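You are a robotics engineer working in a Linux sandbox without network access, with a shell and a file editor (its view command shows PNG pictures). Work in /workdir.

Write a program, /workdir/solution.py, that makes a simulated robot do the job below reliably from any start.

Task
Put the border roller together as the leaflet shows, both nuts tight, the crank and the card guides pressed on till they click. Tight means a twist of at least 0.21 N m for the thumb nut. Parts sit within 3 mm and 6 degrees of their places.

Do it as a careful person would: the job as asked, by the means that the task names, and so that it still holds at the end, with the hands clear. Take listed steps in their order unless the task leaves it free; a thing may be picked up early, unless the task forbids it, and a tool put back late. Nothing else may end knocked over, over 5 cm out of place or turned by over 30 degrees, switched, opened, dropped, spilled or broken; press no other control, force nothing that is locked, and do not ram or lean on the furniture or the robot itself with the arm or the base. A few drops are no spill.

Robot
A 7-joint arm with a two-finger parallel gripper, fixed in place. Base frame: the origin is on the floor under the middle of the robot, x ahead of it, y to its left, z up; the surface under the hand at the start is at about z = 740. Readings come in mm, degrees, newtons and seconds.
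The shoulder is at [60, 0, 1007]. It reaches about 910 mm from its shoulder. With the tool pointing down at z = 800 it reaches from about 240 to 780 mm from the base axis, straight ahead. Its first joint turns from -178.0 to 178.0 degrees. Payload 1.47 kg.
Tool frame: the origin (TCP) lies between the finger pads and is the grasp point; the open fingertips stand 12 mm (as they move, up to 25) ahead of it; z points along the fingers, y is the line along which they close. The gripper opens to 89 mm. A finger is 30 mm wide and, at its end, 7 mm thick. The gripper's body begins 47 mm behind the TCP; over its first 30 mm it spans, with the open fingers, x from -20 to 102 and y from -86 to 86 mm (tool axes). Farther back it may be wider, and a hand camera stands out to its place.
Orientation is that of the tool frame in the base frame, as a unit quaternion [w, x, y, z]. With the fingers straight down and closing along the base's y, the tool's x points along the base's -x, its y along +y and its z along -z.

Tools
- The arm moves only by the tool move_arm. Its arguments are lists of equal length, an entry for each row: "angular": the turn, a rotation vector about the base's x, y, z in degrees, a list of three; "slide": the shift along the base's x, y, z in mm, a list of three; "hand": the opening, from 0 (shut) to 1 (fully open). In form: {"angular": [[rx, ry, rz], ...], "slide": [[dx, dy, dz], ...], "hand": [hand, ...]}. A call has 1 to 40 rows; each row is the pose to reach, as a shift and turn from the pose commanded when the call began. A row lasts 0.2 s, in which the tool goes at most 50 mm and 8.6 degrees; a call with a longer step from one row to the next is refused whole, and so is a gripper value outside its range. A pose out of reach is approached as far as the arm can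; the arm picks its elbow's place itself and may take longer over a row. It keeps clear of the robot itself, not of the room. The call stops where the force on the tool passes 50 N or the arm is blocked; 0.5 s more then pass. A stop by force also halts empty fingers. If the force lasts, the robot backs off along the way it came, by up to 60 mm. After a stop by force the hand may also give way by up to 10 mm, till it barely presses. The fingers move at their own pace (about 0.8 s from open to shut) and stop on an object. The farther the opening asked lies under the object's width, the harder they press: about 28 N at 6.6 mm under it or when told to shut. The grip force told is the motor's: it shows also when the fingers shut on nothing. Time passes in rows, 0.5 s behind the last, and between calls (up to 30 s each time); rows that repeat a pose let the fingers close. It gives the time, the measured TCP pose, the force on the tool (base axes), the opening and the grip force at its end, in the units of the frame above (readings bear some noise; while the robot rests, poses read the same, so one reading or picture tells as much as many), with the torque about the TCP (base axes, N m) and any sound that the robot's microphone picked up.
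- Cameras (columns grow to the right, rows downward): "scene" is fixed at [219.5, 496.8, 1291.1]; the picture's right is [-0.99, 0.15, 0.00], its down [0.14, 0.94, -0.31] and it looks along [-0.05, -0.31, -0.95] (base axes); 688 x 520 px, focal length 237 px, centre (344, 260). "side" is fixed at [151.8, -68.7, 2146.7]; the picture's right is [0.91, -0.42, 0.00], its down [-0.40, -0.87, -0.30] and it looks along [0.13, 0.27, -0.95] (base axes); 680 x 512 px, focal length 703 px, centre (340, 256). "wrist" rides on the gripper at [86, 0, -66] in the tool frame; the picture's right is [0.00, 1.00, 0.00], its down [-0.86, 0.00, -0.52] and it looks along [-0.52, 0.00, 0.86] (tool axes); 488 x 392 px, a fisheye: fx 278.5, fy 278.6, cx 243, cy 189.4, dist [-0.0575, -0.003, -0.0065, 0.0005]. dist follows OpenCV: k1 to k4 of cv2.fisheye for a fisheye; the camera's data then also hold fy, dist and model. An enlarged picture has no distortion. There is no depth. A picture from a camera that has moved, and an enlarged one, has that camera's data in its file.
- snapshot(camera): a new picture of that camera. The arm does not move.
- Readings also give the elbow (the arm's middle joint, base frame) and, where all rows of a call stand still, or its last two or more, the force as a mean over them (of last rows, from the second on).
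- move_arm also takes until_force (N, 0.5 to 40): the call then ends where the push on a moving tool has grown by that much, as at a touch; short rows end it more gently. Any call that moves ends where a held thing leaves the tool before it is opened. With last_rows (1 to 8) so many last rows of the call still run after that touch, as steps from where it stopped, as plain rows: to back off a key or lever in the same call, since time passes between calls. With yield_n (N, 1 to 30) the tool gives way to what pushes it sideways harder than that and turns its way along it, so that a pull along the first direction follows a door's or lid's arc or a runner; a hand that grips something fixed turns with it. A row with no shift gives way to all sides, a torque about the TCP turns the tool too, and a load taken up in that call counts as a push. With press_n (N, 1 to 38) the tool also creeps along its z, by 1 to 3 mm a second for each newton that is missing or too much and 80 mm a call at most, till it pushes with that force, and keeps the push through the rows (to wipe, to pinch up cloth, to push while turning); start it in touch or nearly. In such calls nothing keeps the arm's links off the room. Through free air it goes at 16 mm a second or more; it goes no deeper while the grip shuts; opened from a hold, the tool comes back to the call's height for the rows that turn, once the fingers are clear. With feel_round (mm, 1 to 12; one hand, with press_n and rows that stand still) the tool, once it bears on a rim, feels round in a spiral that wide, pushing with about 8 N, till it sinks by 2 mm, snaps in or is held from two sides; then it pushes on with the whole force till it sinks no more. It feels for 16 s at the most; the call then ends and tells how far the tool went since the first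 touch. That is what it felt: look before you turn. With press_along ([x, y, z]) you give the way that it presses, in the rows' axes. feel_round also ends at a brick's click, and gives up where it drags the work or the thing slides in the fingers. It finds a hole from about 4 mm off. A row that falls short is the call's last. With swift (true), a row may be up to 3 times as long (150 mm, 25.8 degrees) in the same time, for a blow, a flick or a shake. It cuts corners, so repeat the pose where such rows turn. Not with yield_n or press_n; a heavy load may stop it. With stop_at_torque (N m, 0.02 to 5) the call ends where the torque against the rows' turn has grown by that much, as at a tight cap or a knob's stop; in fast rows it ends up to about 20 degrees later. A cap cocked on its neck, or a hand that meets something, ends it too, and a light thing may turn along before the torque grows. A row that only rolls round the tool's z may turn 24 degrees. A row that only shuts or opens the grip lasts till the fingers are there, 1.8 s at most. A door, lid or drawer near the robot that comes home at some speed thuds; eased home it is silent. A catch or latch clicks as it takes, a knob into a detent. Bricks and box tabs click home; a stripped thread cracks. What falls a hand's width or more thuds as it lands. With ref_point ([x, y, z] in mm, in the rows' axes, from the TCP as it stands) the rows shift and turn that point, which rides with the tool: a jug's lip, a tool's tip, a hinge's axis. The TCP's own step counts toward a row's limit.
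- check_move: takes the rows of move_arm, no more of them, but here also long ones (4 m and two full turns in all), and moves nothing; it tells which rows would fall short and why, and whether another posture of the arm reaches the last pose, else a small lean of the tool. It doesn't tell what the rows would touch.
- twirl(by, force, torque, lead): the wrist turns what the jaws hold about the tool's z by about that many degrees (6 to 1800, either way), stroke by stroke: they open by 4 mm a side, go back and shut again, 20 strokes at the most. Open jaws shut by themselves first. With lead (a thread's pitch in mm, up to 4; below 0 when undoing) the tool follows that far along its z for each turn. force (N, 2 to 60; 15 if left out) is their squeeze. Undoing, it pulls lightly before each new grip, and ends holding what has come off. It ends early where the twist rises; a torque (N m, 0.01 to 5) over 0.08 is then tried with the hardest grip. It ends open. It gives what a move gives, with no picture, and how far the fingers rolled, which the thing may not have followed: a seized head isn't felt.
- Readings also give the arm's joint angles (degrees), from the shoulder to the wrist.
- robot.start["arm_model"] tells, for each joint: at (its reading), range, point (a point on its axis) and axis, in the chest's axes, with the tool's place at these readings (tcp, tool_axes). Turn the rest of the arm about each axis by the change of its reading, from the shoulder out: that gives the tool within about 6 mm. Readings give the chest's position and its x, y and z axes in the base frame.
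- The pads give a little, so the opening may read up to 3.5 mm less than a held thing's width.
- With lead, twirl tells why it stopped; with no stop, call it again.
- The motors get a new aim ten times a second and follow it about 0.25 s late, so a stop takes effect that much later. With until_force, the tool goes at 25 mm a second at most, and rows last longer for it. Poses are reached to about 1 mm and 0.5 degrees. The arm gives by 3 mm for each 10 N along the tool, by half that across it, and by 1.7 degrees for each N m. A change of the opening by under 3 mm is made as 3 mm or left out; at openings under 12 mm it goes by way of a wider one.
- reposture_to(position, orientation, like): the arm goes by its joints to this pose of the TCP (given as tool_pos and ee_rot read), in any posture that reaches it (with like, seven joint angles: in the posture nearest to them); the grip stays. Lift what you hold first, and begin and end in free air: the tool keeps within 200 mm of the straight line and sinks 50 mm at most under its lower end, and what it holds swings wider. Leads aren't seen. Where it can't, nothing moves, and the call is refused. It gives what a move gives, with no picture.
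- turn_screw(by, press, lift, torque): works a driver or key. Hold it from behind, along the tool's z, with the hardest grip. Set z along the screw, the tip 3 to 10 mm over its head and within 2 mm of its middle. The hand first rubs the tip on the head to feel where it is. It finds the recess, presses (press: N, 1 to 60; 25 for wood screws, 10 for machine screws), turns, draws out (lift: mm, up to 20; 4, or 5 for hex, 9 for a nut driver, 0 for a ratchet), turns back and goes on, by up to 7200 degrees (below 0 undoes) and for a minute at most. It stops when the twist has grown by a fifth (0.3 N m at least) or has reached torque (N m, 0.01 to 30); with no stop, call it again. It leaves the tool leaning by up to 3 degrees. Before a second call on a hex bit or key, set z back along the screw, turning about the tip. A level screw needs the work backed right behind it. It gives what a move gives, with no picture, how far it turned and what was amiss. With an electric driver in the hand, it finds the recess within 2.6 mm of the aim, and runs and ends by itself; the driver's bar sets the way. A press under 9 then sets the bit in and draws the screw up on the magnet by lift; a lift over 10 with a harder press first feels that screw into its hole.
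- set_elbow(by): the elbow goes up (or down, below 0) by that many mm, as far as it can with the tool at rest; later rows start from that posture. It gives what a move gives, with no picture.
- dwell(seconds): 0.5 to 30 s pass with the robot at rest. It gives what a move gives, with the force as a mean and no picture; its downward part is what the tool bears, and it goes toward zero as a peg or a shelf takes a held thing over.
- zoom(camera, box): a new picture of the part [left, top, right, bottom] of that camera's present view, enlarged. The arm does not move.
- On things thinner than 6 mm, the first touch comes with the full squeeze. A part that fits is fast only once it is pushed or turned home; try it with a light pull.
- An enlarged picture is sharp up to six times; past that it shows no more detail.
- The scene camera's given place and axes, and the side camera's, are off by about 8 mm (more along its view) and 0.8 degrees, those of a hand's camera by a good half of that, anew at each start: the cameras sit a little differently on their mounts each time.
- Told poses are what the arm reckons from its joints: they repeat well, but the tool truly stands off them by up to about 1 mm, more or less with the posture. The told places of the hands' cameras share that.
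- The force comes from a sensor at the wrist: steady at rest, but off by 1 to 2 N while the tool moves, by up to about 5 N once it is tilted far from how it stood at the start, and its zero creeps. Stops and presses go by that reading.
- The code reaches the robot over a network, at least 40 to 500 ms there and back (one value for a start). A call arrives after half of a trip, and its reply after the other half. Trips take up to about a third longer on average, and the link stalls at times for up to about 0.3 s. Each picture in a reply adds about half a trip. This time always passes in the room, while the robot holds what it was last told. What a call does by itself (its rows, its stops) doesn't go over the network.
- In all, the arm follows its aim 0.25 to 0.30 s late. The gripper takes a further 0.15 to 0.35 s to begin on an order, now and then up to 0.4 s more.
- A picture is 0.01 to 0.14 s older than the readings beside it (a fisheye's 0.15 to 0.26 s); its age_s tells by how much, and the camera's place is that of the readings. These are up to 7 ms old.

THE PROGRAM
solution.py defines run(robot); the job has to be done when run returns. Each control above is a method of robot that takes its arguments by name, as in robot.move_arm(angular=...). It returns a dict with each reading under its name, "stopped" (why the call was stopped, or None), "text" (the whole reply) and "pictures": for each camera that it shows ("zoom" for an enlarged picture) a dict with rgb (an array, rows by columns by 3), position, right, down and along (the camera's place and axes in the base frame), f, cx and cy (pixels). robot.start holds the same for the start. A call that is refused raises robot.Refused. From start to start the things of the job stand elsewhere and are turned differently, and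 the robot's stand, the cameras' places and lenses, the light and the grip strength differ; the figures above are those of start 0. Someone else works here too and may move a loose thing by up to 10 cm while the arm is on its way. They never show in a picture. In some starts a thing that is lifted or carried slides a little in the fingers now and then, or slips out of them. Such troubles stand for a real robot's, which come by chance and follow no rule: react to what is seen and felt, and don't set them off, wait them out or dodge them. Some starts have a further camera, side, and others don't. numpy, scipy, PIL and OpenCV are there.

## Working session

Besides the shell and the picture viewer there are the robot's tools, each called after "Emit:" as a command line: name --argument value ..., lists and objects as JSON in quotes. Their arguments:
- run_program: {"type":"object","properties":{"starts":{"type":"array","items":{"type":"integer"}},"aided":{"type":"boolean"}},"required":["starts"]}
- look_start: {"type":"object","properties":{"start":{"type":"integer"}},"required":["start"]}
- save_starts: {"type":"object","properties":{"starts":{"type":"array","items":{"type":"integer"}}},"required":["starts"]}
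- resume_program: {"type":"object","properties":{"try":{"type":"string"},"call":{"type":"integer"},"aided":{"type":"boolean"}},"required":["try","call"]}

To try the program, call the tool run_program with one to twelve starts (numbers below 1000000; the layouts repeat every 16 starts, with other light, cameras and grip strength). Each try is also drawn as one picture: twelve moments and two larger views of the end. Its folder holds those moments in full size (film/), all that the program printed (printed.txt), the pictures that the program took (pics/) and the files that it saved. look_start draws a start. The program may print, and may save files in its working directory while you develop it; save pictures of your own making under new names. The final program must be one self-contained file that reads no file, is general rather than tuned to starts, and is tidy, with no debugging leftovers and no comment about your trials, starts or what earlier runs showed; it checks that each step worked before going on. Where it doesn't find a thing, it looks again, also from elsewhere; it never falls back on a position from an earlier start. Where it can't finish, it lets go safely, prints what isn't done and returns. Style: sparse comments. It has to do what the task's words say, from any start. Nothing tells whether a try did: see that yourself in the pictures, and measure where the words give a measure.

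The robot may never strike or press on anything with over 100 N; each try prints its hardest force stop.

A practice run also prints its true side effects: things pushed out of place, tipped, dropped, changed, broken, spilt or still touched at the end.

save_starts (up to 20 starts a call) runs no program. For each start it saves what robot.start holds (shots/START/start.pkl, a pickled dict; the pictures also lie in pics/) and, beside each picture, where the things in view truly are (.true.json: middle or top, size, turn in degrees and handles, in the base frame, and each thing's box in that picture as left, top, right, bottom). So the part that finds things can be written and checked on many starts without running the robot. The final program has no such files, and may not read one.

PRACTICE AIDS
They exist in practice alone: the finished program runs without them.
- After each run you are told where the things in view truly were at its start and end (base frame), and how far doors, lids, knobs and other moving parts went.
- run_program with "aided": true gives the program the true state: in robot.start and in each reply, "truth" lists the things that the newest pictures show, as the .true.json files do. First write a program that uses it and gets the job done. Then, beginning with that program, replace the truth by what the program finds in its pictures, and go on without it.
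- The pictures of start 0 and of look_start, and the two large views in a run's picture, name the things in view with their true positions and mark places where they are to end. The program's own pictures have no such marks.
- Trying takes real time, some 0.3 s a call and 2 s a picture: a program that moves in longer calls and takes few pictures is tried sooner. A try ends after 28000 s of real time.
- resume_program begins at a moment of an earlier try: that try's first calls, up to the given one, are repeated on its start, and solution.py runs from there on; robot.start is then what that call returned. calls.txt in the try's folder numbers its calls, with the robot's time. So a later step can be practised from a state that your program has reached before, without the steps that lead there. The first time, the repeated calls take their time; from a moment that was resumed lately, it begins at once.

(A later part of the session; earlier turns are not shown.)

```bash
cd /workdir/dev && cat p7_hand.py
```

```text
# ---------------------------------------------------------------- taking parts and laying them down

@dataclass
class Grasp:
    """A tool pose to grip at and, if the part is only to be laid down again, the one to let go at."""
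    tool: np.ndarray
    width: float
    opening: float
    to: np.ndarray = None


def opening_for(width, tight):
    return min(width + (7 if tight else 14), FULL_WIDTH)


class Handler(Bench):
    def refit(self, thing, views):
        """Bring a thing's pose up to close views; it lies flat unless they show otherwise."""
        kind, screens = thing.kind, self.obstacles(thing, clutter=False)
        T, share = fit_part(views, kind, thing.T, (4, 4, 3, 8, 8, 8), 4, screens)
        ray = thing.middle - views[0].frame[:3, 3]
        if share < 0.8 and not kind.lookalikes():
            starts = [about(thing.middle, rot(thing.T[:3, :3] @ axis, tilt)) @ thing.T for axis in (X, Y) for tilt in (-24, 24)]
            for start in starts + [shifted(thing.T, side * MAT * ray / ray[2]) for side in SIDES]:
                other = fit(views, kind.shape, start, (4, 4, 3, 12, 12, 8), 4, screens)
                T, share = max((T, share), (other[0], other[1] - 0.04), key=lambda f: f[1])
        elif share < 0.8 and kind.bottom(T) < self.floor + CRADLE + 3:
            starts = [shifted(thing.T, ray * (self.floor + level - kind.bottom(thing.T)) / ray[2]) for level in (CRADLE, 0, -MAT)]
            fits = [(T, share)] + [fit_part(views, kind, start, (4, 4, 3, 8, 8, 8), 4, screens) for start in starts]
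            bonus = 0.08 * touching(starts[0][None, :3, 3], self.clutter, 3)  # over wood, a roller lies in its cradle
            T, share = max(fits, key=lambda f: f[1] + bonus * (abs(kind.bottom(f[0]) - self.floor - CRADLE) < 2.5))
        rest, twin, tilt = kind.rest_of(T)
        if tilt < 8:
            flat = about(kind.middle(T), swing(twin[:3, :3] @ kind.rests[rest][2], Z)) @ T
            drop = min((level - kind.bottom(flat) for level in (self.floor, self.floor - MAT)), key=abs)
            if abs(drop) < 3:
                ray = kind.middle(flat) - views[-1].frame[:3, 3]
                flat = shifted(flat, ray * drop / ray[2])
            loose = (2, 2, 0.02 if abs(drop) < 3 else 2, 0.01, 0.01, 3)
            flat, flat_share = fit(views, kind.shape, flat, loose, 2, screens)
            if flat_share > share - (0.15 if tilt < 3.5 else 0.04):
                T, share = flat, flat_share
        return T, share

    def look_at(self, thing, margin):
        return self.arm.view_of(apply(thing.T, thing.kind.shape.vertices), margin)

    def examine(self, thing, yaw):
        """Look at a thing from near by; returns the view if it is still about there."""
        kind = thing.kind
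        self.arm.jaws(FULL_WIDTH)
        self.travel(self.vantage(thing.middle, 170 + kind.shape.radius / 2, yaw, 62))
        view = self.look_at(thing, 40)
        rivals = [thing] + [other for other in Chart(view, self.floor, self.fixed()).find(kind)
                            if np.linalg.norm(other.middle - thing.middle) < kind.shape.radius + 8]
        self.things.remove(thing)
        fits = [self.refit(rival, [view]) for rival in rivals]
        T, share = max(fits, key=lambda f: f[1] - 0.04 * bool(kind.rest_of(f[0])[0]))
        log('examine', kind.name, [round(f[1], 2) for f in fits], kind.rest_of(T)[::2], kind.middle(T))
        rest, T, tilt = kind.rest_of(T)
        if share < (0.6 if rest or tilt > 5 or len(rivals) == 1 else 0.48):
            return None
        thing.T, thing.merit, thing.sure = T, max(thing.merit, share), True
        self.things.append(thing)
        return view

    def can_take(self, thing, opening, clutter=True):
        """A test of whether the open hand fits round a thing."""
        obstacles = self.obstacles(thing, clutter and thing.kind not in (PLAIN, DOTTED))
        floor = max(min(self.floor, max(thing.kind.bottom(thing.T), self.floor - MAT)) + 0.5, thing.felt)

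        def fits(T):
            return (not self.is_barred(T, opening) and self.clear(T, opening, 1, obstacles, floor=floor - 3)
                    and self.clear(T, opening, 0.5, [(thing.kind.shape, thing.T)], floor=floor))

        return fits

    def is_barred(self, T, opening):
        """Whether the hand has met something unknown on its way to about this pose."""
        return any(width < opening + 1 and reach(T, B) < 6 and abs(T[:, 1] @ B[:, 1]) > 0.9 and T[:, 2] @ B[:, 2] > 0.98
                   for B, width in self.barred)

    def final_grasp(self, thing, places):
        """The grip with which a thing can go straight to its place, if there is one."""
        kind = thing.kind
        if kind.rest_of(thing.T)[0] > (kind is CRANK):
            return None
        for tight in (False, True):
            options = []
            for i, (grip, width) in enumerate(kind.grips):
                opening = opening_for(width, tight)
                if np.isfinite(places[i]):
                    poses = [T @ grip for T in kind.variants(thing.T) if (T @ grip)[2, 2] < -0.3]
                    tool, cost = self.easiest(poses, (0, 15, 35), self.can_take(thing, opening))
                    if tool is not None:
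                        options.append((cost + places[i], Grasp(tool, width, opening)))
            if options:
                return min(options, key=lambda option: option[0])[1]
        return None

    def usable_grips(self, thing, release, tight=False, clutter=True):
        """The grips, best first, for laying a thing down turned by `release`: (its pose, grip, width)."""
        kind, T = thing.kind, thing.kind.rest_of(thing.T)[1]
        floor = max(kind.bottom(T), min(self.floor, thing.middle[2] - 2), thing.felt) - T[2, 3]
        grips = kind.passing_grips(tuple(T[2, :3].round(2)), round(floor, 1), tuple(release[2].round(2)))
        options = list(product(kind.variants(T) if abs(T[2, 2]) > 0.95 else [T], grips))
        if options:
            cost = self.postures([P @ grip for P, (_, grip, _) in options])[1] + [grip[0] for _, grip in options]
            for i in np.argsort(cost)[:np.isfinite(cost).sum()]:
                P, (_, grip, width) = options[i]
                fits = self.can_take(thing, opening_for(width, tight), clutter)
                if fits(P @ grip) and self.easiest([P @ grip], (15, 35), fits)[0] is not None:
                    yield P, grip, width

    def free_spots(self, thing):
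        """Bare places on the mat for a thing, the roomiest and handiest first."""
        spots = apply(self.leaflet, [(x, y, 0) for x in range(-320, 321, 20) for y in range(-380, -20, 20)])
        spots = spots[np.argsort(np.abs(np.linalg.norm((spots - self.arm.kin.shoulder)[:, :2], axis=1) - 500))]
        rooms = [(chart.room('seen', spots), chart.room('mat', spots)) for chart in self.charts]
        chosen, obstacles = [], self.obstacles(thing)
        for radius in thing.kind.shape.radius + np.array([10, 0, -7]):
            bare, around = np.zeros(len(spots), bool), np.vstack([ring(r, 6, n=24) for r in np.linspace(3, radius, 6)])
            for seen, mat in rooms:
                bare = np.where(seen > radius, mat > radius, bare)
            for spot in spots[bare]:
                if all(np.linalg.norm(spot - other) > 45 for other in chosen) and not touching(around + spot, obstacles, 4):
                    chosen.append(spot)
        return chosen[:16]

    def passing_grasp(self, thing, places, clutter=True):
        """A grip for laying a thing down where and how it can be taken better; one that leans may stay as it is."""
        kind, spots = thing.kind, self.free_spots(thing)
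        now, leaning, tilt = kind.rest_of(thing.T)
        plans = [(rest, kind.release(now, rest), goals) for goals in (places, None) for rest in kind.better_rests(now)]
        plans += [(now, kind.rests[now], places)] + [(now, leaning[:3, :3], None)] * (tilt > 10)
        for (rest, release, goals), tight in product(plans, (False, True)):
            for T, grip, width in islice(self.usable_grips(thing, release, tight, clutter), 6):
                to = self.spot_for(thing, rest, release, grip, opening_for(width, tight), spots, goals)
                if to is not None:
                    return Grasp(T @ grip, width, opening_for(width, tight), to)
        return None

    def spot_for(self, thing, rest, release, grip, opening, spots, places):
        """The tool pose for laying a thing down so that, given `places`, its next grip is possible."""
        kind, obstacles, was = thing.kind, self.obstacles(thing), (thing.T, thing.felt)
        laid, let_go = ([kind.lying(rot(Z, yaw) @ R, spot) for spot in spots for yaw in range(0, 360, 30)]
                        for R in (kind.rests[rest], release))
        if not laid:
            return None
        cost = self.postures([T @ grip for T in let_go])[1] + np.arange(len(laid)) // 12 * 0.15
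        if kind is GUIDES and not rest:
            cost += self.postures([T @ kind.grips[0][0] for T in laid])[1]
        try:
            for i in np.argsort(cost)[:min(40, np.isfinite(cost).sum())]:
                thing.T, thing.felt = laid[i], -np.inf
                if all(self.clear(shifted(let_go[i] @ grip, lift * Z), opening, 4, obstacles, floor=self.floor - 3)
                       for lift in (0, 30)) and (not places or self.final_grasp(thing, places) or any(
                           next(self.usable_grips(thing, kind.release(rest, better)), None)
                           for better in kind.better_rests(rest))):
                    return let_go[i] @ grip
        finally:
            thing.T, thing.felt = was
        return None

    def way_out(self, thing):
        """How the shut fingers can push a thing that is hemmed in toward more room: (tool pose, shift)."""
        obstacles, skin = self.obstacles(thing), apply(thing.T, thing.kind.shape.skin)
        around = np.vstack([apply(T, shape.skin) for shape, T in obstacles])
        around, floor, pushes = around[around[:, 2] < self.floor + 45], max(self.floor + 3, thing.felt), []
        for yaw, far in product(range(0, 360, 10), (30, 45, 60)):
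            shift = rot(Z, yaw) @ X * far
            x, y, _ = apply(inv(self.leaflet), thing.middle + shift)
            if abs(x) < 330 and -360 < y < 0:
                (dx, dy, _), room = (around - thing.middle - shift).T, np.full(8, thing.kind.shape.radius + 30)
                np.minimum.at(room, (np.arctan2(dy, dx) // (np.pi / 4)).astype(int), np.hypot(dx, dy))
                beyond = max(0, np.linalg.norm((thing.middle + shift - self.arm.kin.shoulder)[:2]) - 650)
                pushes.append((room.mean() - far / 50 - beyond / 3, shift))
        pushes.sort(key=lambda push: -push[0])

        def open_ways(margin):
            return islice((shift for _, shift in pushes if not any(
                touching(skin + shift * i / 8, obstacles, min(margin, -1)) for i in range(1, 9))), 24)

        for margin, shift in ((margin, shift) for margin in (5, 2.5, 0.5, -2.5, -6) for shift in open_ways(margin)):
            way, poses, leans = unit(shift), [], list(product((0, -15, 15, -30, 30), range(0, 360, 90)))
            for lean, roll in leans:
                T = pose(R=rot(way, lean) @ rot(Z, heading(way) + roll) @ DOWN)
                tips = apply(T, hand(0).skin)
                height = tips[:, 2] - tips[:, 2].min()
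                across = (thing.middle - tips[height < 8].mean(0)) * [1, 1, 0]
                lane = skin[np.abs((skin - thing.middle) @ np.cross(Z, way)) < (10 if roll % 180 == 0 else 18)]
                behind = (lane @ way).min() - 3 - (tips[height < 20] @ way).max() - across @ way
                poses.append(shifted(T, across + behind * way + (floor - tips[:, 2].min()) * Z))

            def free(T):
                return not self.is_barred(T, 0) and self.clear(T, 0, 1, [(thing.kind.shape, thing.T)]) and all(
                    self.clear(shifted(T, shift * i / 5), 0, margin, obstacles, floor=self.floor) for i in range(6))

            tool, _ = self.easiest(poses, (0, 15, 35), free, [abs(lean) / 10 for lean, _ in leans])
            if tool is not None:
                return tool, shift
        return None

    def nudge(self, thing):
        """Push a thing that lies on the bench out into the open; returns whether there was a way to."""
        arm, push = self.arm, thing.kind.bottom(thing.T) < self.floor + 3 and self.way_out(thing)
        if not push:
            return False
        tool, shift = push
        self.travel(shifted(tool, 35 * Z), 0)
        arm.settle(shifted(tool, 35 * Z))
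        if arm.feel(-35 * Z, 4) and arm.T[2, 3] > tool[2, 3] + 3:
            self.barred.append((tool, 0))
        else:
            arm.feel(shift, 8)
        log('nudge', shift, offset(tool, arm.T))
        arm.rise(60)
        self.look_round(thing.middle + shift)
        return True

    def next_thing(self, kind):
        """The likeliest thing of a kind; the bench is looked over again while there is no likely one."""
        def worth(thing):
            doubts = sum(other is kind and np.linalg.norm(place - thing.middle) < 20 for other, place in self.doubts)
            return thing.merit - 0.12 * doubts

        for least in (0.4, 0.34, 0.34, 0.28, 0.28, 0.0)[self.searches:]:
            best = max((thing for thing in self.things if thing.kind is kind), key=worth, default=None)
            if best and worth(best) > least:
                return best
            self.searches += 1
            if self.searches in (2, 5):
                any(self.search_near(kind, place) for place in self.hiding_places(kind))
            elif self.searches < 5:
                self.survey(self.pass_over(self.searches))
        raise Stuck(f'no {kind.name} is to be had')

    def hiding_places(self, kind):
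        """The base, patches of a kind's colour that nothing known accounts for, and where a part was last lost."""
        places, patches = [self.base[:3, 3]], []
        lost_at = places[0] if self.lost_at is None else self.lost_at
        for chart in self.charts:
            mask = np.any([chart.masks[colour] for colour in kind.colour.split()], axis=0)
            for thing in self.things:
                if thing.sure and thing.kind is not kind:
                    mask &= cv2.dilate(chart.shadow(thing.kind.shape, thing.T), disc(4)) == 0
            patches += [chart.place(np.argwhere(blob).mean(0)[::-1]) for blob in chart.blobs(kind, mask)]
        for patch in sorted(patches, key=lambda patch: np.linalg.norm(patch - lost_at)):
            if len(places) < 4 and self.within_reach(patch) and all(np.linalg.norm(patch - p) > 60 for p in places):
                places.append(np.r_[patch[:2], self.floor])
        lost_at = np.r_[lost_at[:2], self.floor]
        return places + [lost_at] * all(np.linalg.norm(lost_at - place) > 40 for place in places)

    def search_near(self, kind, place):
        """Look from three sides for a part that has fallen about a place, however it lies; returns whether it is there."""
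        arm, fixed, colours, views, charts = self.arm, self.fixed(), kind.colour.split(), [], []
        on_base, mounted = np.linalg.norm(place - self.base[:3, 3]) < 20, [(BASE, np.eye(4))] + self.mounted
        radius, middle = (130, place + 45 * Z) if on_base else (85, place + 15 * Z)
        levels = {0} if not on_base else {DECK} | {int(apply(T, other.shape.vertices)[:, 2].max()) for other, T in mounted
                                                   if other in (BLOCKS, FEED, PADS, TOP)}
        arm.jaws(FULL_WIDTH)
        for yaw, elevation in ((180, 90), (100, 60), (260, 60)):
            try:
                self.travel(self.vantage(middle, 160 + radius, self.bearing(middle) + yaw, elevation))
            except Mishap:
                continue
            views.append(arm.view_of(np.vstack([ring(radius, 0), ring(radius / 2, radius - 25)]) + place, 10))
            charts += [Chart(views[-1], self.floor + level) for level in levels]
        if not views:
            return False
        for chart, (other, T) in product(charts, mounted):
            if other.colour.split()[0] == colours[0]:
                chart.erase(colours, other.shape, self.base @ T)
        guesses = [thing for chart in charts for thing in chart.find(kind, 0.1) if np.linalg.norm(thing.middle - middle) < radius]
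        starts = [thing.T for thing in sorted(guesses, key=lambda thing: -thing.merit)[:10]]
        starts += tumbled(charts[::len(levels)], kind, place, radius, fixed)
        if on_base:
            starts += [shifted(self.base @ STEPS[len(self.mounted)].place, lift * Z) for lift in (0, 10, 20, 30)]
        for T, share in best_fits(views, kind, starts, fixed):
            if share > 0.5 and not buried(kind, T, fixed, 0.67) and max(self.shows_colour(v, kind, T) for v in views) > 0.4:
                log('on base' if on_base else 'stray', share, kind.middle(T), kind.rest_of(T)[::2])
                note(kind, views, T, 'onbase')
                self.things = [thing for thing in self.things if not buried(thing.kind, thing.T, [(kind.shape, T)], 0.67)]
                self.things.append(Thing(kind, stub_first(views, T) if kind is DOTTED else T, 1.0))
                if share > 0.66:
                    return True
                break
        return False

    def look_round(self, point):
        """Take stock afresh of the things about a place."""
        self.arm.jaws(FULL_WIDTH)
        self.overlook(np.r_[point[:2], self.floor], 330)
        chart = Chart(self.arm.view(WIDE), self.floor, self.fixed())
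        self.charts.append(chart)
        self.things = [thing for thing in self.things if not chart.holds(thing)]
        self.take_stock(self.detect(chart))

    def fetch(self, kind, places):
        """Take a part of this kind with a grip that it can be mounted with."""
        nudges = 0
        for _ in range(15):
            thing = self.next_thing(kind)
            grasp = self.final_grasp(thing, places)
            upright = grasp and grasp.tool[2, 2] < -0.8
            first = self.examine(thing, heading(-grasp.tool[:, 0]) if upright else self.bearing(thing.middle) + 180)
            self.doubts.append((kind, thing.middle))
            if first is None:
                self.look_round(thing.middle)
                continue
            grasp = self.final_grasp(thing, places) or self.passing_grasp(thing, places)
            if grasp is None and nudges < 4 and self.nudge(thing):
                nudges += 1
                self.doubts.pop()
                continue
            grasp = grasp or self.passing_grasp(thing, places, clutter=False)
            if grasp is None:
                log('no grasp')
                self.doubts += [(kind, thing.middle)] * 3
            elif self.take(thing, grasp, first):
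                self.doubts.pop()
                self.barred, self.searches = [], 0
                if grasp.to is None:
                    return
                self.lay_down(grasp.to, grasp.opening)
        raise Mishap(f'the {kind.name} could not be taken')

    def take(self, thing, grasp, first):
        arm, kind = self.arm, thing.kind
        self.travel(shifted(grasp.tool, 35 * Z), grasp.opening)
        second = self.look_at(thing, 10)
        T, share = fit([second], kind.shape, thing.T, (6, 6, 0.1, 0.2, 0.2, 8), 4, self.obstacles(thing, clutter=False))
        if share < 0.45 or reach(T, thing.T) > 5:
            log('moved?', share, offset(thing.T, T))
            arm.rise(40)
            return False
        if kind is not GUIDES:
            T, share = self.refit(thing, [first, second])
        log('take', grasp.to is None, 'lean %.0f' % angle(grasp.tool[:3, 2], -Z), round(share, 2), offset(thing.T, T), kind.middle(T))
        note(kind, [first, second], T, 'mat')
        if kind.miss(T, thing.T)[1] > 30:
            thing.T = T
            arm.rise(40)
            return False
        if kind.spin is not None:
            T = pose(T[:3, 3], swing(thing.T[:3, :3] @ kind.spin, T[:3, :3] @ kind.spin) @ thing.T[:3, :3])
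        tool, thing.T = T @ inv(thing.T) @ grasp.tool, T
        arm.settle(shifted(tool, 35 * Z))
        if arm.feel(-35 * Z, 4):
            short = arm.T[2, 3] - tool[2, 3]
            log('touched', short)
            if short > 1.5:
                tips = apply(arm.T, hand(grasp.width).skin)[:, 2].min()
                arm.rise(60)
                if tips < self.floor + 1.5:
                    thing.felt = tips + 1
                else:
                    self.barred.append((tool, grasp.opening))
                    self.look_round(thing.middle)
                return False
            tool = shifted(arm.T, 0.7 * Z)
        arm.settle(tool)
        if not arm.grip(grasp.width):
            log('no grip', arm.width)
            arm.jaws(grasp.opening)
            arm.rise(60)
            return False
        self.things.remove(thing)
        self.held, self.held_width, self.held_rest = Thing(kind, inv(arm.T) @ T), arm.width, kind.rest_of(T)[0]
        self.held.T = shifted(self.held.T, -(inv(arm.T) @ tool)[1, 3] * Y)
        log('gripped', arm.width, offset(arm.T, tool))
        arm.go(shifted(arm.T, 36 * Z), 8)
        return True

    def check_held(self):
        """Measure how the part sits in the fingers."""
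        held, arm = self.held, self.arm
        shape, T = held.kind.shape, arm.T @ held.T
        view = arm.view_of(apply(T, shape.vertices), 10)
        axes = pose(apply(T, shape.middle), arm.T[:3, :3])
        roll = 8 if held.kind is CRANK else 0.3  # it is held by two round ends
        steady, steady_share = fit([view], shape, T, (0.7, 0.7, 0.4, roll / 5, 0.4, 0.4), 3, axes=axes)
        found, share = fit([view], shape, T, (3, 1, 3, roll, 6, 0.5), 3, axes=axes)
        for tilt, shift in product((0, -15, 15, -30, 30, -45, 45), (0 * X, 7 * X, -7 * X, 7 * Z, 7 * (Z - X), 7 * (Z + X))):
            if share > (0.75 if abs(tilt) < 20 else 0.6):
                break
            moved = arm.T @ pose(shift, rot(Y, tilt)) @ held.T
            for span in (5, 2):
                moved, other = fit([view], shape, moved, (5, 1, 5, roll, 8, 0.5), span,
                                   axes=pose(apply(moved, shape.middle), arm.T[:3, :3]))
            found, share = max((found, share), (moved, other - 0.05 - abs(tilt) / 500), key=lambda f: f[1])
        log('held', offset(axes, steady @ inv(T) @ axes), round(share, 2), round(steady_share, 2), offset(axes, found @ inv(T) @ axes))
        note(held.kind, [view], steady, 'held')
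        slid = np.linalg.norm(held.kind.middle(steady) - axes[:3, 3]) > 1.7 or apart(found, T)[1] > 3.5 or (
            np.linalg.norm(held.kind.middle(found) - axes[:3, 3]) > 3)
        if share > 0.35:
            held.T = inv(arm.T) @ (found if slid and share > steady_share + 0.12 else steady)

    def lay_down(self, tool, opening):
        """Set the held part on the mat; if it has turned in the fingers, as level as the hand's room allows."""
        arm, kind, obstacles = self.arm, self.held.kind, self.obstacles()
        laid = tool @ self.held.T
        self.travel(shifted(tool, 45 * Z))
        self.check_held()
        poses = [between(tool, laid @ inv(self.held.T), t) for t in (1, 0.7, 0.4, 0)]
        poses = [shifted(T, (self.floor - kind.bottom(T @ self.held.T)) * Z) for T in poses]
        tool, _ = self.easiest(poses, (0, 45), lambda T: self.clear(T, opening, 1, obstacles, floor=self.floor), [0, 9, 18, 27])
        tool = poses[-1] if tool is None else tool
        if max(apart(arm.T, shifted(tool, 45 * Z))) > 2:
            arm.go(shifted(tool, 45 * Z))
        if not arm.feel((tool[2, 3] + 10 - arm.T[2, 3]) * Z, 5):
            arm.feel(-13 * Z, 2, 2.5)
        log('laid', arm.T[2, 3] - tool[2, 3])
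        self.balked = arm.T[2, 3] > tool[2, 3] + 7 and not self.balked
        if self.balked:
            self.clutter.append((Shape([rod(25, 0, 20)]), pose([*kind.middle(laid)[:2], self.floor])))
            raise Mishap('the place for laying the part down is taken')
        self.things.append(Thing(kind, laid, 1.0))
        self.let_go(opening)

    def put_aside(self):
        """Lay what the hand holds on a bare place, if possible the way it lay before."""
        kind, opening = self.held.kind, self.arm.width + 8
        thing = Thing(kind, self.arm.T @ self.held.T)
        spots = self.free_spots(thing)
        for release in [kind.rests[self.held_rest], *kind.rests, thing.T[:3, :3]]:
            tool = self.spot_for(thing, self.held_rest, release, inv(self.held.T), opening, spots, None)
            if tool is not None:
                return self.lay_down(tool, opening)
        raise Mishap(f'there is no room to put the {kind.name} down')

    def let_go(self, opening):
        self.held = None
        self.arm.jaws(opening)
        self.arm.rise(45)
```

```bash
cd /workdir/dev && cat p8_job.py dbg.py t_2.py go.sh mk.sh check.py
```

```text
# ---------------------------------------------------------------- the job

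TWIST, PITCH = 0.28, 1.25


@dataclass
class Step:
    """A part and its pose on the base.

    entry: how far short of that pose it first meets anything.
    proud: how far short of it the part stands before it is pressed or screwed home.
    """
    kind: Kind
    place: np.ndarray
    entry: float
    proud: float = 0.0

    @property
    def way(self):
        return X if self.kind is CRANK else Z

    def poses(self):
        """The poses, all as good as each other, that the fingers can bring the part to."""
        T = shifted(self.place, self.proud * self.way)
        return [T @ turn(X, 90 * side) for side in SIDES] if self.kind is CRANK else self.kind.variants(T)


def on_posts(kind, x, y, z, proud=0.0):
    return Step(kind, pose((x, y, z)), POST_TOP - z - proud, proud)


UPPER, LID, AXLE = DECK + BLOCK, DECK + 2 * BLOCK, NOTCH + 5.7
STEPS = [
    *(on_posts(BLOCKS, i * POST_X, 0, DECK) for i in SIDES),
    Step(PLAIN, pose((0, 0, DECK + AXLE)), 12),
    *(Step(kind, pose((0, j * 54, DECK - SLOT)), SLOT) for kind, j in ((FEED, -1), (EXIT, 1))),
    *(Step(GUIDES, pose((x, -54, DECK - SLOT + TABLE)), 3, 2.7) for x, _ in GUIDE_HOLES),
    *(on_posts(BLOCKS, i * POST_X, 0, UPPER) for i in SIDES),
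    Step(DOTTED, pose((0, 0, UPPER + AXLE)), 12),
    *(on_posts(PADS, i * POST_X, 0, LID) for i in SIDES),
    on_posts(TOP, 0, 0, LID + PAD),
    *(on_posts(NUTS, i * POST_X, i * POST_Y, LID + PAD + BRIDGE, 8) for i in SIDES),
    Step(CRANK, pose((65, 0, UPPER + AXLE), rot(X, -90)), 16)]


class Job(Handler):
    brought = kept = False

    def way(self, step):
        return self.base[:3, :3] @ step.way

    def place_for(self, step, grip, width):
        """The easiest tool pose that mounts the part with this grip, and its cost."""
        obstacles = self.obstacles()
        poses = [self.base @ T @ grip for T in step.poses() if (T @ grip)[2, 2] < 0]
        return self.easiest(poses, (0, 15, step.entry + 8, step.entry + 30),
                            lambda T: self.clear(T, width + 7, 0.3, obstacles))

    def play(self, kind):
        """How a mounted part stands off its place, in the base's axes."""
        place = next(T for mounted, T in self.mounted if mounted is kind)
        T = self.base @ place
        view = self.arm.view_of(apply(T, rect(86, 44, TABLE) if kind is FEED else along_x(rod(13, 40, 81))), 5)
        screens = [screen for screen in self.fixed() + self.in_hand() if screen[0] is not kind.shape]
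        found, share = fit([view], kind.shape, T, (1.5, 1.5, 0.2, 0.1, 0.1, 0.7), 2.5, screens)
        log('play', round(share, 2), offset(T, found))
        note(kind, [view], found, 'play')
        return inv(self.base) @ found @ inv(place) if share > 0.4 else np.eye(4)

    def line_up(self, step, goal, aside):
        """Hold the part just short of its goal on the base; returns the tool pose that takes it there."""
        arm, spin = self.arm, step.kind.spin
        for _ in range(3):
            self.check_held()
            if not self.check_base():
                raise Mishap('the base is not where it was')
            play = self.play(FEED) if step.kind is GUIDES else self.play(DOTTED) if step.kind is CRANK else np.eye(4)
            if spin is not None:
                R = (inv(self.base) @ arm.T @ self.held.T)[:3, :3]
                goal = pose(goal[:3, 3], swing(R @ spin, goal[:3, :3] @ spin) @ R)
            tool, way = self.base @ play @ goal @ inv(self.held.T), self.way(step)
            sight = (tool @ self.held.T)[:3, 3] - apply(tool, arm.mount[:3])
            tool = shifted(tool, aside * unit(sight - way * (sight @ way)))
            hover = shifted(tool, (step.entry + 6) * way)
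            far, turned = apart(arm.T, hover)
            if turned > 25 or not self.clear(tool, arm.width, -0.8, self.fixed()):
                raise Mishap(f'the {step.kind.name} sits badly in the fingers')
            arm.settle(hover)
            if far < 4 and turned < 3:
                break
        return tool

    def bring(self, step):
        """Carry the part to just short of its place; returns the pose on the base that it is to take."""
        arm, way = self.arm, self.way(step)
        tool, _ = self.place_for(step, inv(self.held.T), arm.width)
        if tool is None:
            raise Mishap(f'the {step.kind.name} sits badly in the fingers')
        hover = shifted(tool, (step.entry + 8) * way)
        above = max(0, self.floor + POST_TOP + 8 - self.held.kind.bottom(hover @ self.held.T))
        self.travel(shifted(hover, above * Z))
        if above > 1 and arm.feel(-above * Z, 6):
            raise Mishap('something is in the way')
        return inv(self.base) @ tool @ self.held.T

    def seat(self, step, goal):
        """Slide the part home, feeling for the way in where it catches."""
        arm = self.arm

        def short():
            return (arm.T[:3, 3] - tool[:3, 3]) @ way

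        for aside in (0, 1.2, -1.2, 2.4, -2.4):
            tool, way = self.line_up(step, goal, aside), self.way(step)
            log('hover', aside, offset(tool, shifted(arm.T, -short() * way)))
            arm.feel(-(short() + (1 if step.kind is GUIDES else 3)) * way, 12)
            log('seat', short(), arm.force, arm.sounds)
            if short() > 1.2 and step.kind is GUIDES:
                arm.feel(-3 * way, 8, 1.5)
                log('again', short(), arm.force)
            elif short() > 2:
                arm.rows([arm.T] * 3, press_n=10, feel_round=2.5, press_along=(-way).tolist())
                log('felt', short(), arm.force, said(arm.reading))
                if 2 < short() < step.entry - 2:
                    arm.feel(-(short() + 3) * way, 12)
                    log('on', short())
            if short() < (1.2 if step.kind is GUIDES else 2):
                if step.kind is CRANK and 'snap' not in arm.sounds and not arm.feel(-6 * way, 18, 1.5):
                    if 'snap' not in arm.sounds:
                        raise Mishap('the crank met no shaft')
                if arm.force @ way > 4:
                    arm.rows([shifted(arm.T, min(0.25 * arm.force @ way, 3) * way)] * 2)
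                return
            arm.line(shifted(arm.T, (step.entry + 8 - short()) * way), 6)
        raise Mishap(f'the {step.kind.name} does not go into its place')

    def press(self, step):
        """Push a guide or the crank home with the shut fingers."""
        arm, way, T = self.arm, self.way(step), self.base @ step.place
        if step.kind is GUIDES:
            poses = [grip_pose(apply(T, 16 * Z), rot(Z, a) @ X, -Z, 0, 0) for a in range(0, 360, 15)]
        else:
            poses = [grip_pose(apply(T, 30 * X), side * way, -Z, 0, 5) for side in SIDES]
        obstacles, back = self.obstacles(), (step.entry + step.proud + 5) * way
        start, _ = self.easiest([shifted(P, back) for P in poses], (0, 40, 80), lambda P: self.clear(P, 0, 4, obstacles))
        if start is None:
            raise Mishap(f'there is no room to press the {step.kind.name}')
        self.travel(shifted(start, 80 * Z))
        arm.jaws(0)
        arm.go(start)
        arm.settle(start)
        for force in (10, 18, 26):
            arm.feel(-((arm.T[:3, 3] - start[:3, 3] + back) @ way + 10) * way, force, 2.5)
            short = (arm.T[:3, 3] - start[:3, 3] + back) @ way
            log('press', short, arm.sounds)
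            if 'snap' in arm.sounds or short < -3:
                break
        arm.line(shifted(arm.T, 10 * way), 5)
        arm.rise(50)
        if 'snap' not in arm.sounds and not -1.5 < short < 1:
            raise Mishap(f'the {step.kind.name} did not click')

    def tighten(self, step):
        """Spin a nut down its post until the twist rises."""
        arm = self.arm
        grip, width = NUTS.grips[0]
        if self.held is None:
            tool, _ = self.place_for(step, grip, width)
            if tool is None:
                raise Mishap('there is no room to turn the thumb nut')
            self.travel(shifted(tool, 30 * Z), width + 12)
            arm.settle(shifted(tool, 30 * Z))
            arm.feel(-33 * Z, 4)
        home = (self.base @ step.place @ grip)[2, 3]
        self.held = arm.gripped = stopped = None
        for _ in range(6):
            stopped = arm.call('twirl', by=1800, force=20, torque=TWIST, lead=PITCH)
            log('twirl', arm.T[2, 3] - home, said(arm.reading))
            if stopped or arm.T[2, 3] < home - 6:
                break
        arm.opening = arm.width / FULL_WIDTH
        self.let_go(width + 14)
        self.check_base()
        if 'torque asked' not in (stopped or '') or not self.sits(step, near=True, home=True):
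            raise Mishap('the thumb nut is not tight')

    def seen_at(self, step, view, lift):
        """The part's pose and the share of its edges found, sought at a distance short of its place."""
        kind, T = step.kind, self.base @ shifted(step.place, lift * step.way)
        starts = [T @ turn(X, a) for a in range(-90, 91, 15)] if kind is CRANK else [T]
        loose = (1.5, 1.5, 2.5, 3, 3, 3)
        return max((fit([view], kind.shape, P, loose, 3, self.fixed()) for P in starts), key=lambda f: f[1])

    def sits(self, step, near, home=False):
        """Whether the part is seen in its place, or ready to be pressed or screwed home."""
        kind, T = step.kind, self.base @ step.place
        for yaw in ([None] if near else []) + [140, 230, 40]:
            if yaw is not None:
                self.arm.jaws(FULL_WIDTH)
                self.travel(self.vantage(kind.middle(T), 200, self.bearing(T[:3, 3]) + yaw, 55))
            view = self.arm.view_of(apply(T, kind.shape.vertices), 12)
            slack = 0 if home else step.entry - 4 if kind is CRANK else step.proud
            found, share = max((self.seen_at(step, view, lift) for lift in np.arange(0, slack + 2, 4)),
                               key=lambda f: f[1])
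            off = apply(inv(self.base), found[:3, 3]) - step.place[:3, 3]
            off -= step.way * np.clip(off @ step.way, 0, slack)
            colour = self.shows_colour(view, kind, found)
            log('sits', yaw, share, colour, off, kind.miss(found, T)[1])
            note(kind, [view], found, 'sits')
            if kind is DOTTED and stub_contrast([view], found) <= max(1, stub_contrast([view], found @ turn(Z, 180))):
                log('stub', stub_contrast([view], found), stub_contrast([view], found @ turn(Z, 180)))
                continue
            seen = share > (0.58 if kind in (DOTTED, CRANK) else 0.7) and colour > (0.24 if kind in (BLOCKS, CRANK) else 0.6)
            if seen and np.linalg.norm(off) < 2.5 and (kind is CRANK or kind.miss(found, T)[1] < 5 + slack):
                return True
        return False

    def mount(self, step):
        arm, kind, self.brought = self.arm, step.kind, False
        if self.held is None:
            self.fetch(kind, [self.place_for(step, *grip)[1] for grip in kind.grips])
        goal, self.brought = self.bring(step), True
        arm.sounds.clear()
        self.seat(step, goal)
        if kind is not NUTS:
            self.let_go(arm.width + 7)
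            if 'snap' not in arm.sounds and not self.sits(step, near=True):
                raise Mishap(f'the {kind.name} is not in its place')

    def fasten(self, step):
        if step.kind is NUTS:
            self.tighten(step)
        elif step.kind in (GUIDES, CRANK) and 'snap' not in self.arm.sounds:
            self.press(step)

    def get_clear(self, step):
        """Draw back from whatever the hand was at, and see whether it still holds its part."""
        arm = self.arm
        arm.gripped = None
        if self.held:
            width = arm.width
            arm.rows([arm.T] * 4)
            if min(width, arm.width) < self.held_width - min(6, self.held_width / 2):
                self.held = None
            elif step.kind is CRANK and reach(arm.T @ self.held.T, self.base @ step.place) < step.entry + 3:
                arm.feel((step.entry + 5) * self.way(step), 10)
        height = self.floor + POST_TOP + 70 - arm.T[2, 3]
        for _ in range(3):
            if height > 0 and arm.feel(height * Z, 15) and self.held:
                self.held = None
                arm.jaws(arm.width + 10)
            height = min(self.floor + POST_TOP + 68 - arm.T[2, 3], height)
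        if self.held:
            arm.gripped = arm.width

    def recover(self, step):
        """Draw back and take stock; returns whether the step's part has come to its place anyhow."""
        arm = self.arm
        where = arm.T[:3, 3]
        self.get_clear(step)
        if not self.held:
            arm.jaws(FULL_WIDTH)
        self.refind_base()
        if self.held:
            self.kept, self.brought = self.brought and not self.kept, False
            if not self.kept:
                self.put_aside()
            return False
        self.lost_at = where
        if self.brought and self.sits(step, near=False):
            return True
        self.look_round(where)
        if np.linalg.norm((where - self.base[:3, 3])[:2]) < 170:
            self.search_near(step.kind, self.base[:3, 3])
        return False

    def do(self, step):
        """One step of the leaflet, taken up again after mishaps."""
        troubled = False
        self.arm.sounds.clear()
        self.searches, self.kept = 0, False
        for attempt in range(12):
            try:
                if not (troubled and self.recover(step)):
                    self.mount(step)
                self.fasten(step)
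                self.mounted.append((step.kind, step.place))
                return
            except Mishap as mishap:
                log('MISHAP', mishap, traceback.format_exc().count('\n'), [f.name for f in traceback.extract_tb(mishap.__traceback__)][1:])
                troubled = mishap
        raise troubled

    def get_ready(self):
        for attempt in range(4):
            try:
                return self.survey(self.calibrate(attempt))
            except Mishap as mishap:
                log('MISHAP', mishap)
                if attempt == 3:
                    raise
                self.arm.rise(max(0, self.floor + 200 - self.arm.T[2, 3]))

    def withdraw(self):
        """Leave the hand empty and well over the bench."""
        arm = self.arm
        if self.held:
            try:
                self.get_clear(STEPS[len(self.mounted)])
                if self.held:
                    self.put_aside()
            except Mishap:
                arm.gripped = None
                arm.feel(-250 * Z, 3)
                self.let_go(arm.width + 10)
        arm.rise(max(0, self.floor + 220 - arm.T[2, 3]))


def run(robot):
    job = Job(robot)
    try:
        job.get_ready()
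        for step in STEPS:
            job.do(step)
        print('The border roller is assembled.')
    except (Mishap, Stuck, robot.Refused) as trouble:
        print(f'Stopped: {trouble}. Not done:', ', '.join(step.kind.name for step in STEPS[len(job.mounted):]))
    job.withdraw()
import pickle,time as _t,traceback,os
np.set_printoptions(suppress=True,linewidth=170,precision=2)
class Spy:
    def __init__(s,robot): s.r=robot; s.start=robot.start; s.Refused=robot.Refused; s.n=0; s.truth=robot.start.get('truth',[]); s.pics=0
    def __getattr__(s,name):
        f=getattr(s.r,name)
        def g(**a):
            s.n+=1
            if s.n==1400: raise RuntimeError('too long')
            try: r=f(**a)
            except s.Refused as e:
                log('REFUSED',name,str(e)[:200]); raise
            if r.get('truth'): s.truth=r['truth']
            if r.get('stopped') and 'as much as was asked' not in r['stopped'] and name!='twirl' and 'feel_round' not in a: log('STOP',name,r['stopped'][:160],r['tool_pos'],r['width'])
            if r.get('heard') and r['heard']!='snap': log('HEARD',r['heard'])
            return r
        return g
VIEWS=[]
_view=Arm.view
def view(self,box=None):
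    v=_view(self,box); VIEWS.append((self.robot.n,cv2.imencode('.png',v.rgb)[1],v.f,v.c,v.dist,v.frame,v.told,v.tool,self.width)); v.n=self.robot.n; return v
Arm.view=view
def dump(extra=None): pickle.dump((VIEWS,extra),open('views.pkl','wb'))
SPY=[None]
LOG=open('log.txt','w',buffering=1)
def log(*a): print('  ',SPY[0].n,*[round(float(x),2) if isinstance(x,(float,np.floating)) else x for x in a],file=LOG)
def truth(name,near):
    c=[x for x in SPY[0].truth if x['name']==name]
    return min(c,key=lambda x:np.linalg.norm(np.array(x['centre'])-near)) if c else None
def save_state(j,i):
    pickle.dump(dict(mount=j.arm.mount,camera=j.arm.camera,floor=j.floor,base=j.base,leaflet=j.leaflet,things=[(t.kind.name,t.T,t.merit,t.sure) for t in j.things],clutter=[c.solids for c,_ in j.clutter],mounted=[(k.name,T) for k,T in j.mounted],charts=[(c.view.n) for c in j.charts],call=SPY[0].n),open(f'state{i}.pkl','wb'))
NOTES=[]
def note(kind,views,T,tag): NOTES.append((kind.name,[v.n for v in views],T,tag))
def dump(extra=None): pickle.dump((VIEWS,extra),open('views.pkl','wb')); pickle.dump(NOTES,open('notes.pkl','wb'))
def load_state(j,path):
    s=pickle.load(open(path,'rb')); K={k.name:k for k in KIT}
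    j.arm.mount,j.arm.camera,j.floor,j.base,j.leaflet=[s[k] for k in ('mount','camera','floor','base','leaflet')]
    j.things=[]
    for n,T,m,sure in s['things']: t=Thing(K[n],T,m); t.sure=sure; j.things.append(t)
    j.clutter=[(Shape(c),np.eye(4)) for c in s['clutter']]; j.mounted=[(K[n],T) for n,T in s['mounted']]
    for n,rgb,f,c,dist,frame,told,tool,w in s['chartviews']:
        v=View(dict(rgb=rgb if rgb.ndim==3 else cv2.imdecode(rgb,1),f=f[0],fy=f[1],cx=c[0],cy=c[1],position=told[:3,3],right=told[:3,0],down=told[:3,1],along=told[:3,2]),tool,w)
        v.c,v.dist,v.frame,v.n=c,dist,frame,n; j.charts.append(Chart(v,j.floor,j.fixed())); VIEWS.append((v.n,rgb,f,c,dist,frame,told,tool,w))
    j.arm.opening=s['opening']; SPY[0].n=s['call']
def save_state(j,i):
    ns=[c.view.n for c in j.charts]
    pickle.dump(dict(mount=j.arm.mount,camera=j.arm.camera,floor=j.floor,base=j.base,leaflet=j.leaflet,things=[(t.kind.name,t.T,t.merit,t.sure) for t in j.things],clutter=[c.solids for c,_ in j.clutter],mounted=[(k.name,T) for k,T in j.mounted],chartviews=[v for v in VIEWS if v[0] in ns],opening=j.arm.opening,call=SPY[0].n),open(f'state{i}.pkl','wb'))
def said(r):
    skip=('time','tool_pos','ee_rot','contact_force','moment','width','grip_force','joint','elbow','chest','mean force','truth','pictures')
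    return ' | '.join(l[:260] for l in r['text'].split('\n') if l and not l.startswith(skip))+' '+str({k:v for k,v in r.items() if not k.startswith(skip+('text','stopped'))})[:200]
RESUME=None
def run(robot):
    robot=SPY[0]=Spy(robot); now=robot.start
    if RESUME: robot.start=pickle.load(open(f'/workdir/runs/{RESUME[0]}/start.pkl','rb'))
    pickle.dump(robot.start,open('start.pkl','wb'))
    j=Job(robot); t=_t.process_time(); first=0; j.arm.reading=now
    try:
        if RESUME:
            load_state(j,f'/workdir/runs/{RESUME[0]}/state{RESUME[1]}.pkl'); first=RESUME[1]
            if os.path.exists('/workdir/dev/patch.py'): exec(open('/workdir/dev/patch.py').read())
        else:
            j.get_ready(); log('cal',j.arm.mount,j.base[:3,3],heading(j.base[:,0]),_t.process_time()-t)
            log(' | '.join(k.name[:5]+':'+''.join(' %.2f/%d'%(th.merit,k.rest_of(th.T)[0]) for th in j.things if th.kind is k) for k in KIT))
        for i,step in list(enumerate(STEPS))[first:]:
            print('STEP',i,step.kind.name,robot.n,'%.0f'%(_t.process_time()-t),file=LOG); save_state(j,i)
            j.do(step)
        print('DONE')
    except Exception as e: traceback.print_exc(file=LOG); print('FAILED',len(j.mounted),repr(e)[:100])
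    try: j.withdraw()
    except Exception: traceback.print_exc(file=LOG)
    dump((j.base,j.leaflet,j.floor,robot.start.get('truth')))
#!/bin/bash
# go.sh [run step]
cd /workdir/dev
if [ -n "$1" ]; then sed -i "1s/.*/RESUME=('$1',$2)/" t_2.py; grep "STEP $2 " ../runs/$1/log.txt; else sed -i "1s/.*/RESUME=None/" t_2.py; fi
./mk.sh p[1-9]_*.py dbg.py t_2.py; cd /workdir; python3 -c "import solution"
#!/bin/bash
# mk.sh parts... -> solution.py
cd /workdir/dev; python3 - "$@" <<'P'
import sys
open('/workdir/solution.py','w').write('\n\n\n'.join(open(f).read().strip('\n') for f in sys.argv[1:])+'\n')
P
import sys,glob,re
for d in sorted(glob.glob(f'/workdir/runs/{sys.argv[1]}_*')):
    L=open(d+'/log.txt').read().split('\n'); step='-'; out=[]
    for l in L:
        if l.startswith('STEP'): step=l.split()[1]; last=l
        m=re.search(r'(MISHAP \D{10,34}|HEARD.*|REFUSED.{0,40}|no grip|no grasp|touched \S+|nudge|on base \S+|stray \S+|moved\?|STOP .{0,60}|felt \S+|Traceback|Error.*)',l)
        if m and 'held thing left' not in l: out.append(f'{step}/{l.split()[0]}:{m.group(1)}')
    print(d.split('/')[-1],last.split()[-2],'; '.join(out))
```

```bash
cd /workdir/runs && sed -n '/STEP 6 /,/STEP 7 /p' 034_start139/log.txt | cut -c1-220; echo ------; sed -n '/STEP 3 /,/STEP 4 /p' 034_start141/log.txt | cut -c1-220; echo -----; sed -n '/STEP 0 /,/STEP 1 /p' 034_start124/log.txt | cut -c1-220
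```

```text
STEP 6 card guide 289 76
   294 examine card guide [1.0, 1.0] (0, 0.0) [556.62 310.2  753.74]
   297 take False lean 0 1.0 [ 0.01  0.01  0.01  0.27 -0.   -0.  ] [556.62 310.22 753.76]
   303 gripped 13.6 [-0.4   0.49 -0.23  0.09 -0.21  0.23]
   308 held [-0.45  0.06 -0.23  0.   -0.03  0.02] 0.77 0.76 [-0.19  0.1  -0.53  0.   -0.26  0.03]
   310 laid -0.28
   316 examine card guide [0.99, 0.99] (0, 2.675460164403775e-05) [555.42  66.63 753.74]
   322 take True lean 65 1.0 [ 0.   -0.5   0.51  0.2   0.01 -0.  ] [556.13  66.45 753.75]
   328 gripped 14.0 [-0.04 -0.3  -0.52  0.21 -0.2  -0.07]
   335 held [ 0.81 -0.18  0.28 -0.    0.01  0.02] 0.81 0.68 [-3.09 -0.13  4.51 -0.01 -5.67  0.03]
   336 base 0.56 [-0.08 -0.06  0.03 -0.01  0.    0.17]
   337 play 0.93 [-0.14 -0.35  0.26 -0.04  0.06 -0.11]
   340 held [-0.05 -0.09 -0.03 -0.   -0.01  0.01] 0.87 0.88 [-0.01 -0.07 -0.11 -0.01 -0.77  0.02]
   341 base 0.62 [-0.49  0.14 -0.01 -0.   -0.   -0.13]
   342 play 0.88 [ 0.55 -0.33  0.32 -0.06  0.06  0.05]
   342 hover 0 [ 0.04  0.3  -0.01 -0.09 -0.18  0.08]
   343 seat 1.26 [-1.8 -0.8  5.8] []
   344 again 1.16 [-1.7 -1.6 10.8]
   348 sits None 0.74 1.0 [-0.14 -0.63  0.  ] 0.31
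   354 press 6.3 []
   355 press 6.5 []
   356 press 6.2 []
   358 MISHAP the card guide did not click 10 ['fasten', 'press']
   364 base 0.86 [ 0.26 -0.98  0.01 -0.01  0.    0.1 ]
   367 sits 140 0.09 0.5 [0.41 0.03 2.04] 0.09
   370 sits 230 0.68 0.98 [-1.59 -2.04 -0.23] 0.49
   374 sits 40 0.32 0.48 [-0.37 -0.78  2.3 ] 1.01
   387 on base 0.92 [458.82 318.45 809.77] (0, 90.10628595603823)
   390 examine card guide [1.0] (0, 89.2396876217377) [458.53 318.55 809.72]
   394 take True lean 24 0.99 [ 0.46  0.13 -0.01  0.02  0.01  1.47] [458.77 318.96 809.71]
   396 gripped 14.0 [0.16 0.03 0.34 0.04 0.29 0.12]
   400 held [-0.22  0.09 -0.13  0.   -0.04 -0.01] 0.76 0.75 [-0.4   0.07 -0.13  0.    1.81 -0.  ]
   401 base 0.63 [ 0.44  0.79 -0.02 -0.    0.   -0.11]
   402 play 0.97 [-0.01 -0.56  0.17  0.04  0.01 -0.05]
   403 hover 0 [ 0.17  0.19 -0.08  0.03  0.21 -0.07]
   404 seat -0.22 [-0.2  0.   3.1] []
   407 sits None 1.0 1.0 [-0.3  -0.65  0.  ] 0.29
   413 press 1.2 ['snap']
STEP 7 bearing block 415 107
------
STEP 3 feed table 125 44
   130 examine feed table [0.94, 0.93, 0.66] (0, 0.6316389427396554) [282.5  -31.47 767.06]
   136 take False lean 35 0.69 [-0.19 -0.01 -1.03 -0.56  0.29  0.14] [282.32 -31.58 766.03]
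   141 gripped 43.9 [-0.09 -0.26 -0.5  -0.15  0.23  0.17]
   146 held [ 0.98  0.03  0.13  0.   -0.07 -0.18] 0.86 0.31 [-5.09 -0.36 14.5   0.17  0.58 -0.67]
   149 laid 0.33
   155 examine feed table [0.9, 0.9, 0.9] (0, 0.00038506705870599314) [457.4   64.14 766.03]
   160 take True lean 0 0.81 [ 0.52  0.02  0.01  0.   -0.    0.02] [457.64  64.6  766.03]
   164 gripped 43.9 [-0.56 -0.18 -0.15 -0.16  0.04  0.12]
   170 held [ 0.07  0.3  -0.56  0.01 -0.35 -0.17] 0.93 0.93 [ 0.12  0.28 -0.64  0.07 -0.34 -0.15]
   171 base 0.77 [ 0.11 -0.47  0.03  0.    0.    0.07]
   173 hover 0 [ 0.58 -0.04  0.    0.09  0.1  -0.13]
   174 seat 6.76 [0.  0.1 0.5] []
   175 felt 4.86 [-1.2 -6.9  8. ] the tool went since the first touch: [-1.2, 0.5, -1.4] {'the tool went since the first touch': [-1.2, 0.5, -1.4]}
   176 on 4.86
   178 held [ 0.37  0.7   0.27 -0.    0.4   0.14] 0.67 0.45 [-0.52  0.22  2.88 -0.17  1.15  0.39]
   179 base 0.68 [ 0.22  0.57  0.06  0.01  0.   -0.06]
   180 hover 1.2 [ 0.14 -0.51  0.    0.17 -0.23  0.04]
   181 seat 12.39 [ 0.3 -0.8 -0.6] []
   182 felt 4.69 [ 0.1 -0.3  0.8] the tool went since the first touch: [-1.9, -1.4, -7.1] | stopped in row 3: it sank and bears again, or is held from two sides; the commanded pose is now the measured one {'the tool went
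   183 on 4.69
   185 held [ 0.77  0.16  0.26 -0.   -0.66 -0.16] 0.84 0.54 [-0.85 -0.23  3.9  -0.31 -0.86  0.44]
   186 base 0.68 [-0.31  0.12  0.03  0.    0.    0.14]
   187 hover -1.2 [ 0.24  0.25  0.   -0.06 -0.03  0.04]
   188 seat 6.57 [-0.4  0.1  0.8] []
   189 felt 0.77 [ 0.2 -0.1  0.6] the tool went since the first touch: [-1.0, 0.2, -5.6] | stopped in row 3: it sank and bears again, or is held from two sides; the commanded pose is now the measured one {'the tool went 
   192 sits None 0.91 1.0 [ 0.54 -0.39  0.76] 0.22
STEP 4 exit table 192 60
-----
STEP 0 bearing block 52 35
   56 examine bearing block [0.97, 0.97, 0.97] (0, 0.00013346478450016545) [155.24 314.18 758.43]
   59 take True lean 0 0.98 [-0.04 -0.23  0.   -0.    0.    0.03] [155.42 314.33 758.43]
   63 gripped 50.0 [ 0.46 -0.41 -0.52 -0.15 -0.07  0.04]
   69 held [ 0.3  -1.16 -0.57  0.    0.09 -0.16] 0.98 0.98 [ 0.45 -1.17 -0.73  0.02  0.01 -0.16]
   70 base 0.84 [-0.1   0.14 -0.09  0.02 -0.    0.07]
   72 hover 0 [ 0.14  0.1  -0.   -0.03  0.06 -0.01]
   73 seat 83.47 [-0.1  0.3 -2. ] []
   74 felt 5.77 [-0.2  0.3 -1.5] the tool went since the first touch: [-1.3, -0.7, -59.7] {'the tool went since the first touch': [-1.3, -0.7, -59.7]}
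   75 on 0.67
   79 sits None 0.98 0.78 [ 0.86 -0.68  0.53] 0.46
STEP 1 bearing block 79 38
```

```bash
cd /workdir/dev && cp -r /workdir/dev /tmp/dev_bak_0450 && cat ed.py && awk 'length>120 && $1 !~ /^(log|note)\(/ {print FILENAME":"FNR": "length": "$0}' p[1-8]_*.py; python3 -c "import pyflakes" ; python3 -c "import pycodestyle"; python3 --version; grep -c '"""' p[1-8]_*.py
```

```text
def sub(f,pairs):
    s=open(f).read()
    for a,b in pairs:
        if isinstance(a,tuple):
            i=s.index(a[0]); j=s.index(a[1],i) if a[1] else len(s); s=s[:i]+b+s[j:]
        else:
            assert a in s,(f,a); s=s.replace(a,b)
    open(f,'w').write(s)
p2_parts.py:58: 121:         self.name, self.shape, self.colour, self.faces, self.spin, self.topple = name, shape, colour, faces, spin, topple
p2_parts.py:129: 123:                     options.append((cost + abs(aside[k]) / 20 + 2 * min(rank, 3) * (self in (GUIDES, CRANK)), grip, width))
p2_parts.py:164: 131:     solids = [rod(13, -46, 46, bevels=(0.8, 0.8)), rod(5, -64, 64, bevels=(0.5, 0.5))] + [rod(3.9, 64, 81, bevels=(0, 1.2))] * long
p2_parts.py:193: 122: NUTS = Kind('thumb nut', Shape([rod(8.5, 0, 8.3), rod(15.25, 8.3, 18.3, bevels=(1.4, 1.4))], holes(4.75, 18.3, [(0, 0)])),
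p2_parts.py:196: 128: GUIDES = Kind('card guide', Shape([rod(6.92, 0, 15.9, bevels=(0.5, 0.5)), rod(2.9, -5.7, 0, bevels=(1, 0))]), 'yellow', [X, -Z],
p5_arm.py:169: 125:                 stopped = self.call('reposture_to', position=P[:3, 3].tolist(), orientation=[w, x, y, z], like=like.tolist())
p6_bench.py:44: 123:             links = np.vstack([np.linspace(joints[3], joints[5], 8), np.linspace(joints[5], apply(poses[i], -200 * Z), 3)])
p7_hand.py:23: 128:             starts = [about(thing.middle, rot(thing.T[:3, :3] @ axis, tilt)) @ thing.T for axis in (X, Y) for tilt in (-24, 24)]
p7_hand.py:28: 130:             starts = [shifted(thing.T, ray * (self.floor + level - kind.bottom(thing.T)) / ray[2]) for level in (CRADLE, 0, -MAT)]
p7_hand.py:126: 124:                 if all(np.linalg.norm(spot - other) > 45 for other in chosen) and not touching(around + spot, obstacles, 4):
p7_hand.py:255: 123:         """Look from three sides for a part that has fallen about a place, however it lies; returns whether it is there."""
p7_hand.py:259: 122:         levels = {0} if not on_base else {DECK} | {int(apply(T, other.shape.vertices)[:, 2].max()) for other, T in mounted
p7_hand.py:274: 130:         guesses = [thing for chart in charts for thing in chart.find(kind, 0.1) if np.linalg.norm(thing.middle - middle) < radius]
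p7_hand.py:280: 124:             if share > 0.5 and not buried(kind, T, fixed, 0.67) and max(self.shows_colour(v, kind, T) for v in views) > 0.4:
p7_hand.py:283: 122:                 self.things = [thing for thing in self.things if not buried(thing.kind, thing.T, [(kind.shape, T)], 0.67)]
p7_hand.py:384: 124:         for tilt, shift in product((0, -15, 15, -30, 30, -45, 45), (0 * X, 7 * X, -7 * X, 7 * Z, 7 * (Z - X), 7 * (Z + X))):
p7_hand.py:407: 128:         tool, _ = self.easiest(poses, (0, 45), lambda T: self.clear(T, opening, 1, obstacles, floor=self.floor), [0, 9, 18, 27])
p8_job.py:145: 121:         start, _ = self.easiest([shifted(P, back) for P in poses], (0, 40, 80), lambda P: self.clear(P, 0, 4, obstacles))
p8_job.py:213: 125:             seen = share > (0.58 if kind in (DOTTED, CRANK) else 0.7) and colour > (0.24 if kind in (BLOCKS, CRANK) else 0.6)
Python 3.13.15
p1_geom.py:10
p2_parts.py:14
p3_vis.py:14
p4_find.py:14
p5_arm.py:12
p6_bench.py:15
p7_hand.py:20
p8_job.py:16Traceback (most recent call last):
  File "<string>", line 1, in <module>
    import pyflakes
ModuleNotFoundError: No module named 'pyflakes'
Traceback (most recent call last):
  File "<string>", line 1, in <module>
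    import pycodestyle
ModuleNotFoundError: No module named 'pycodestyle'
```

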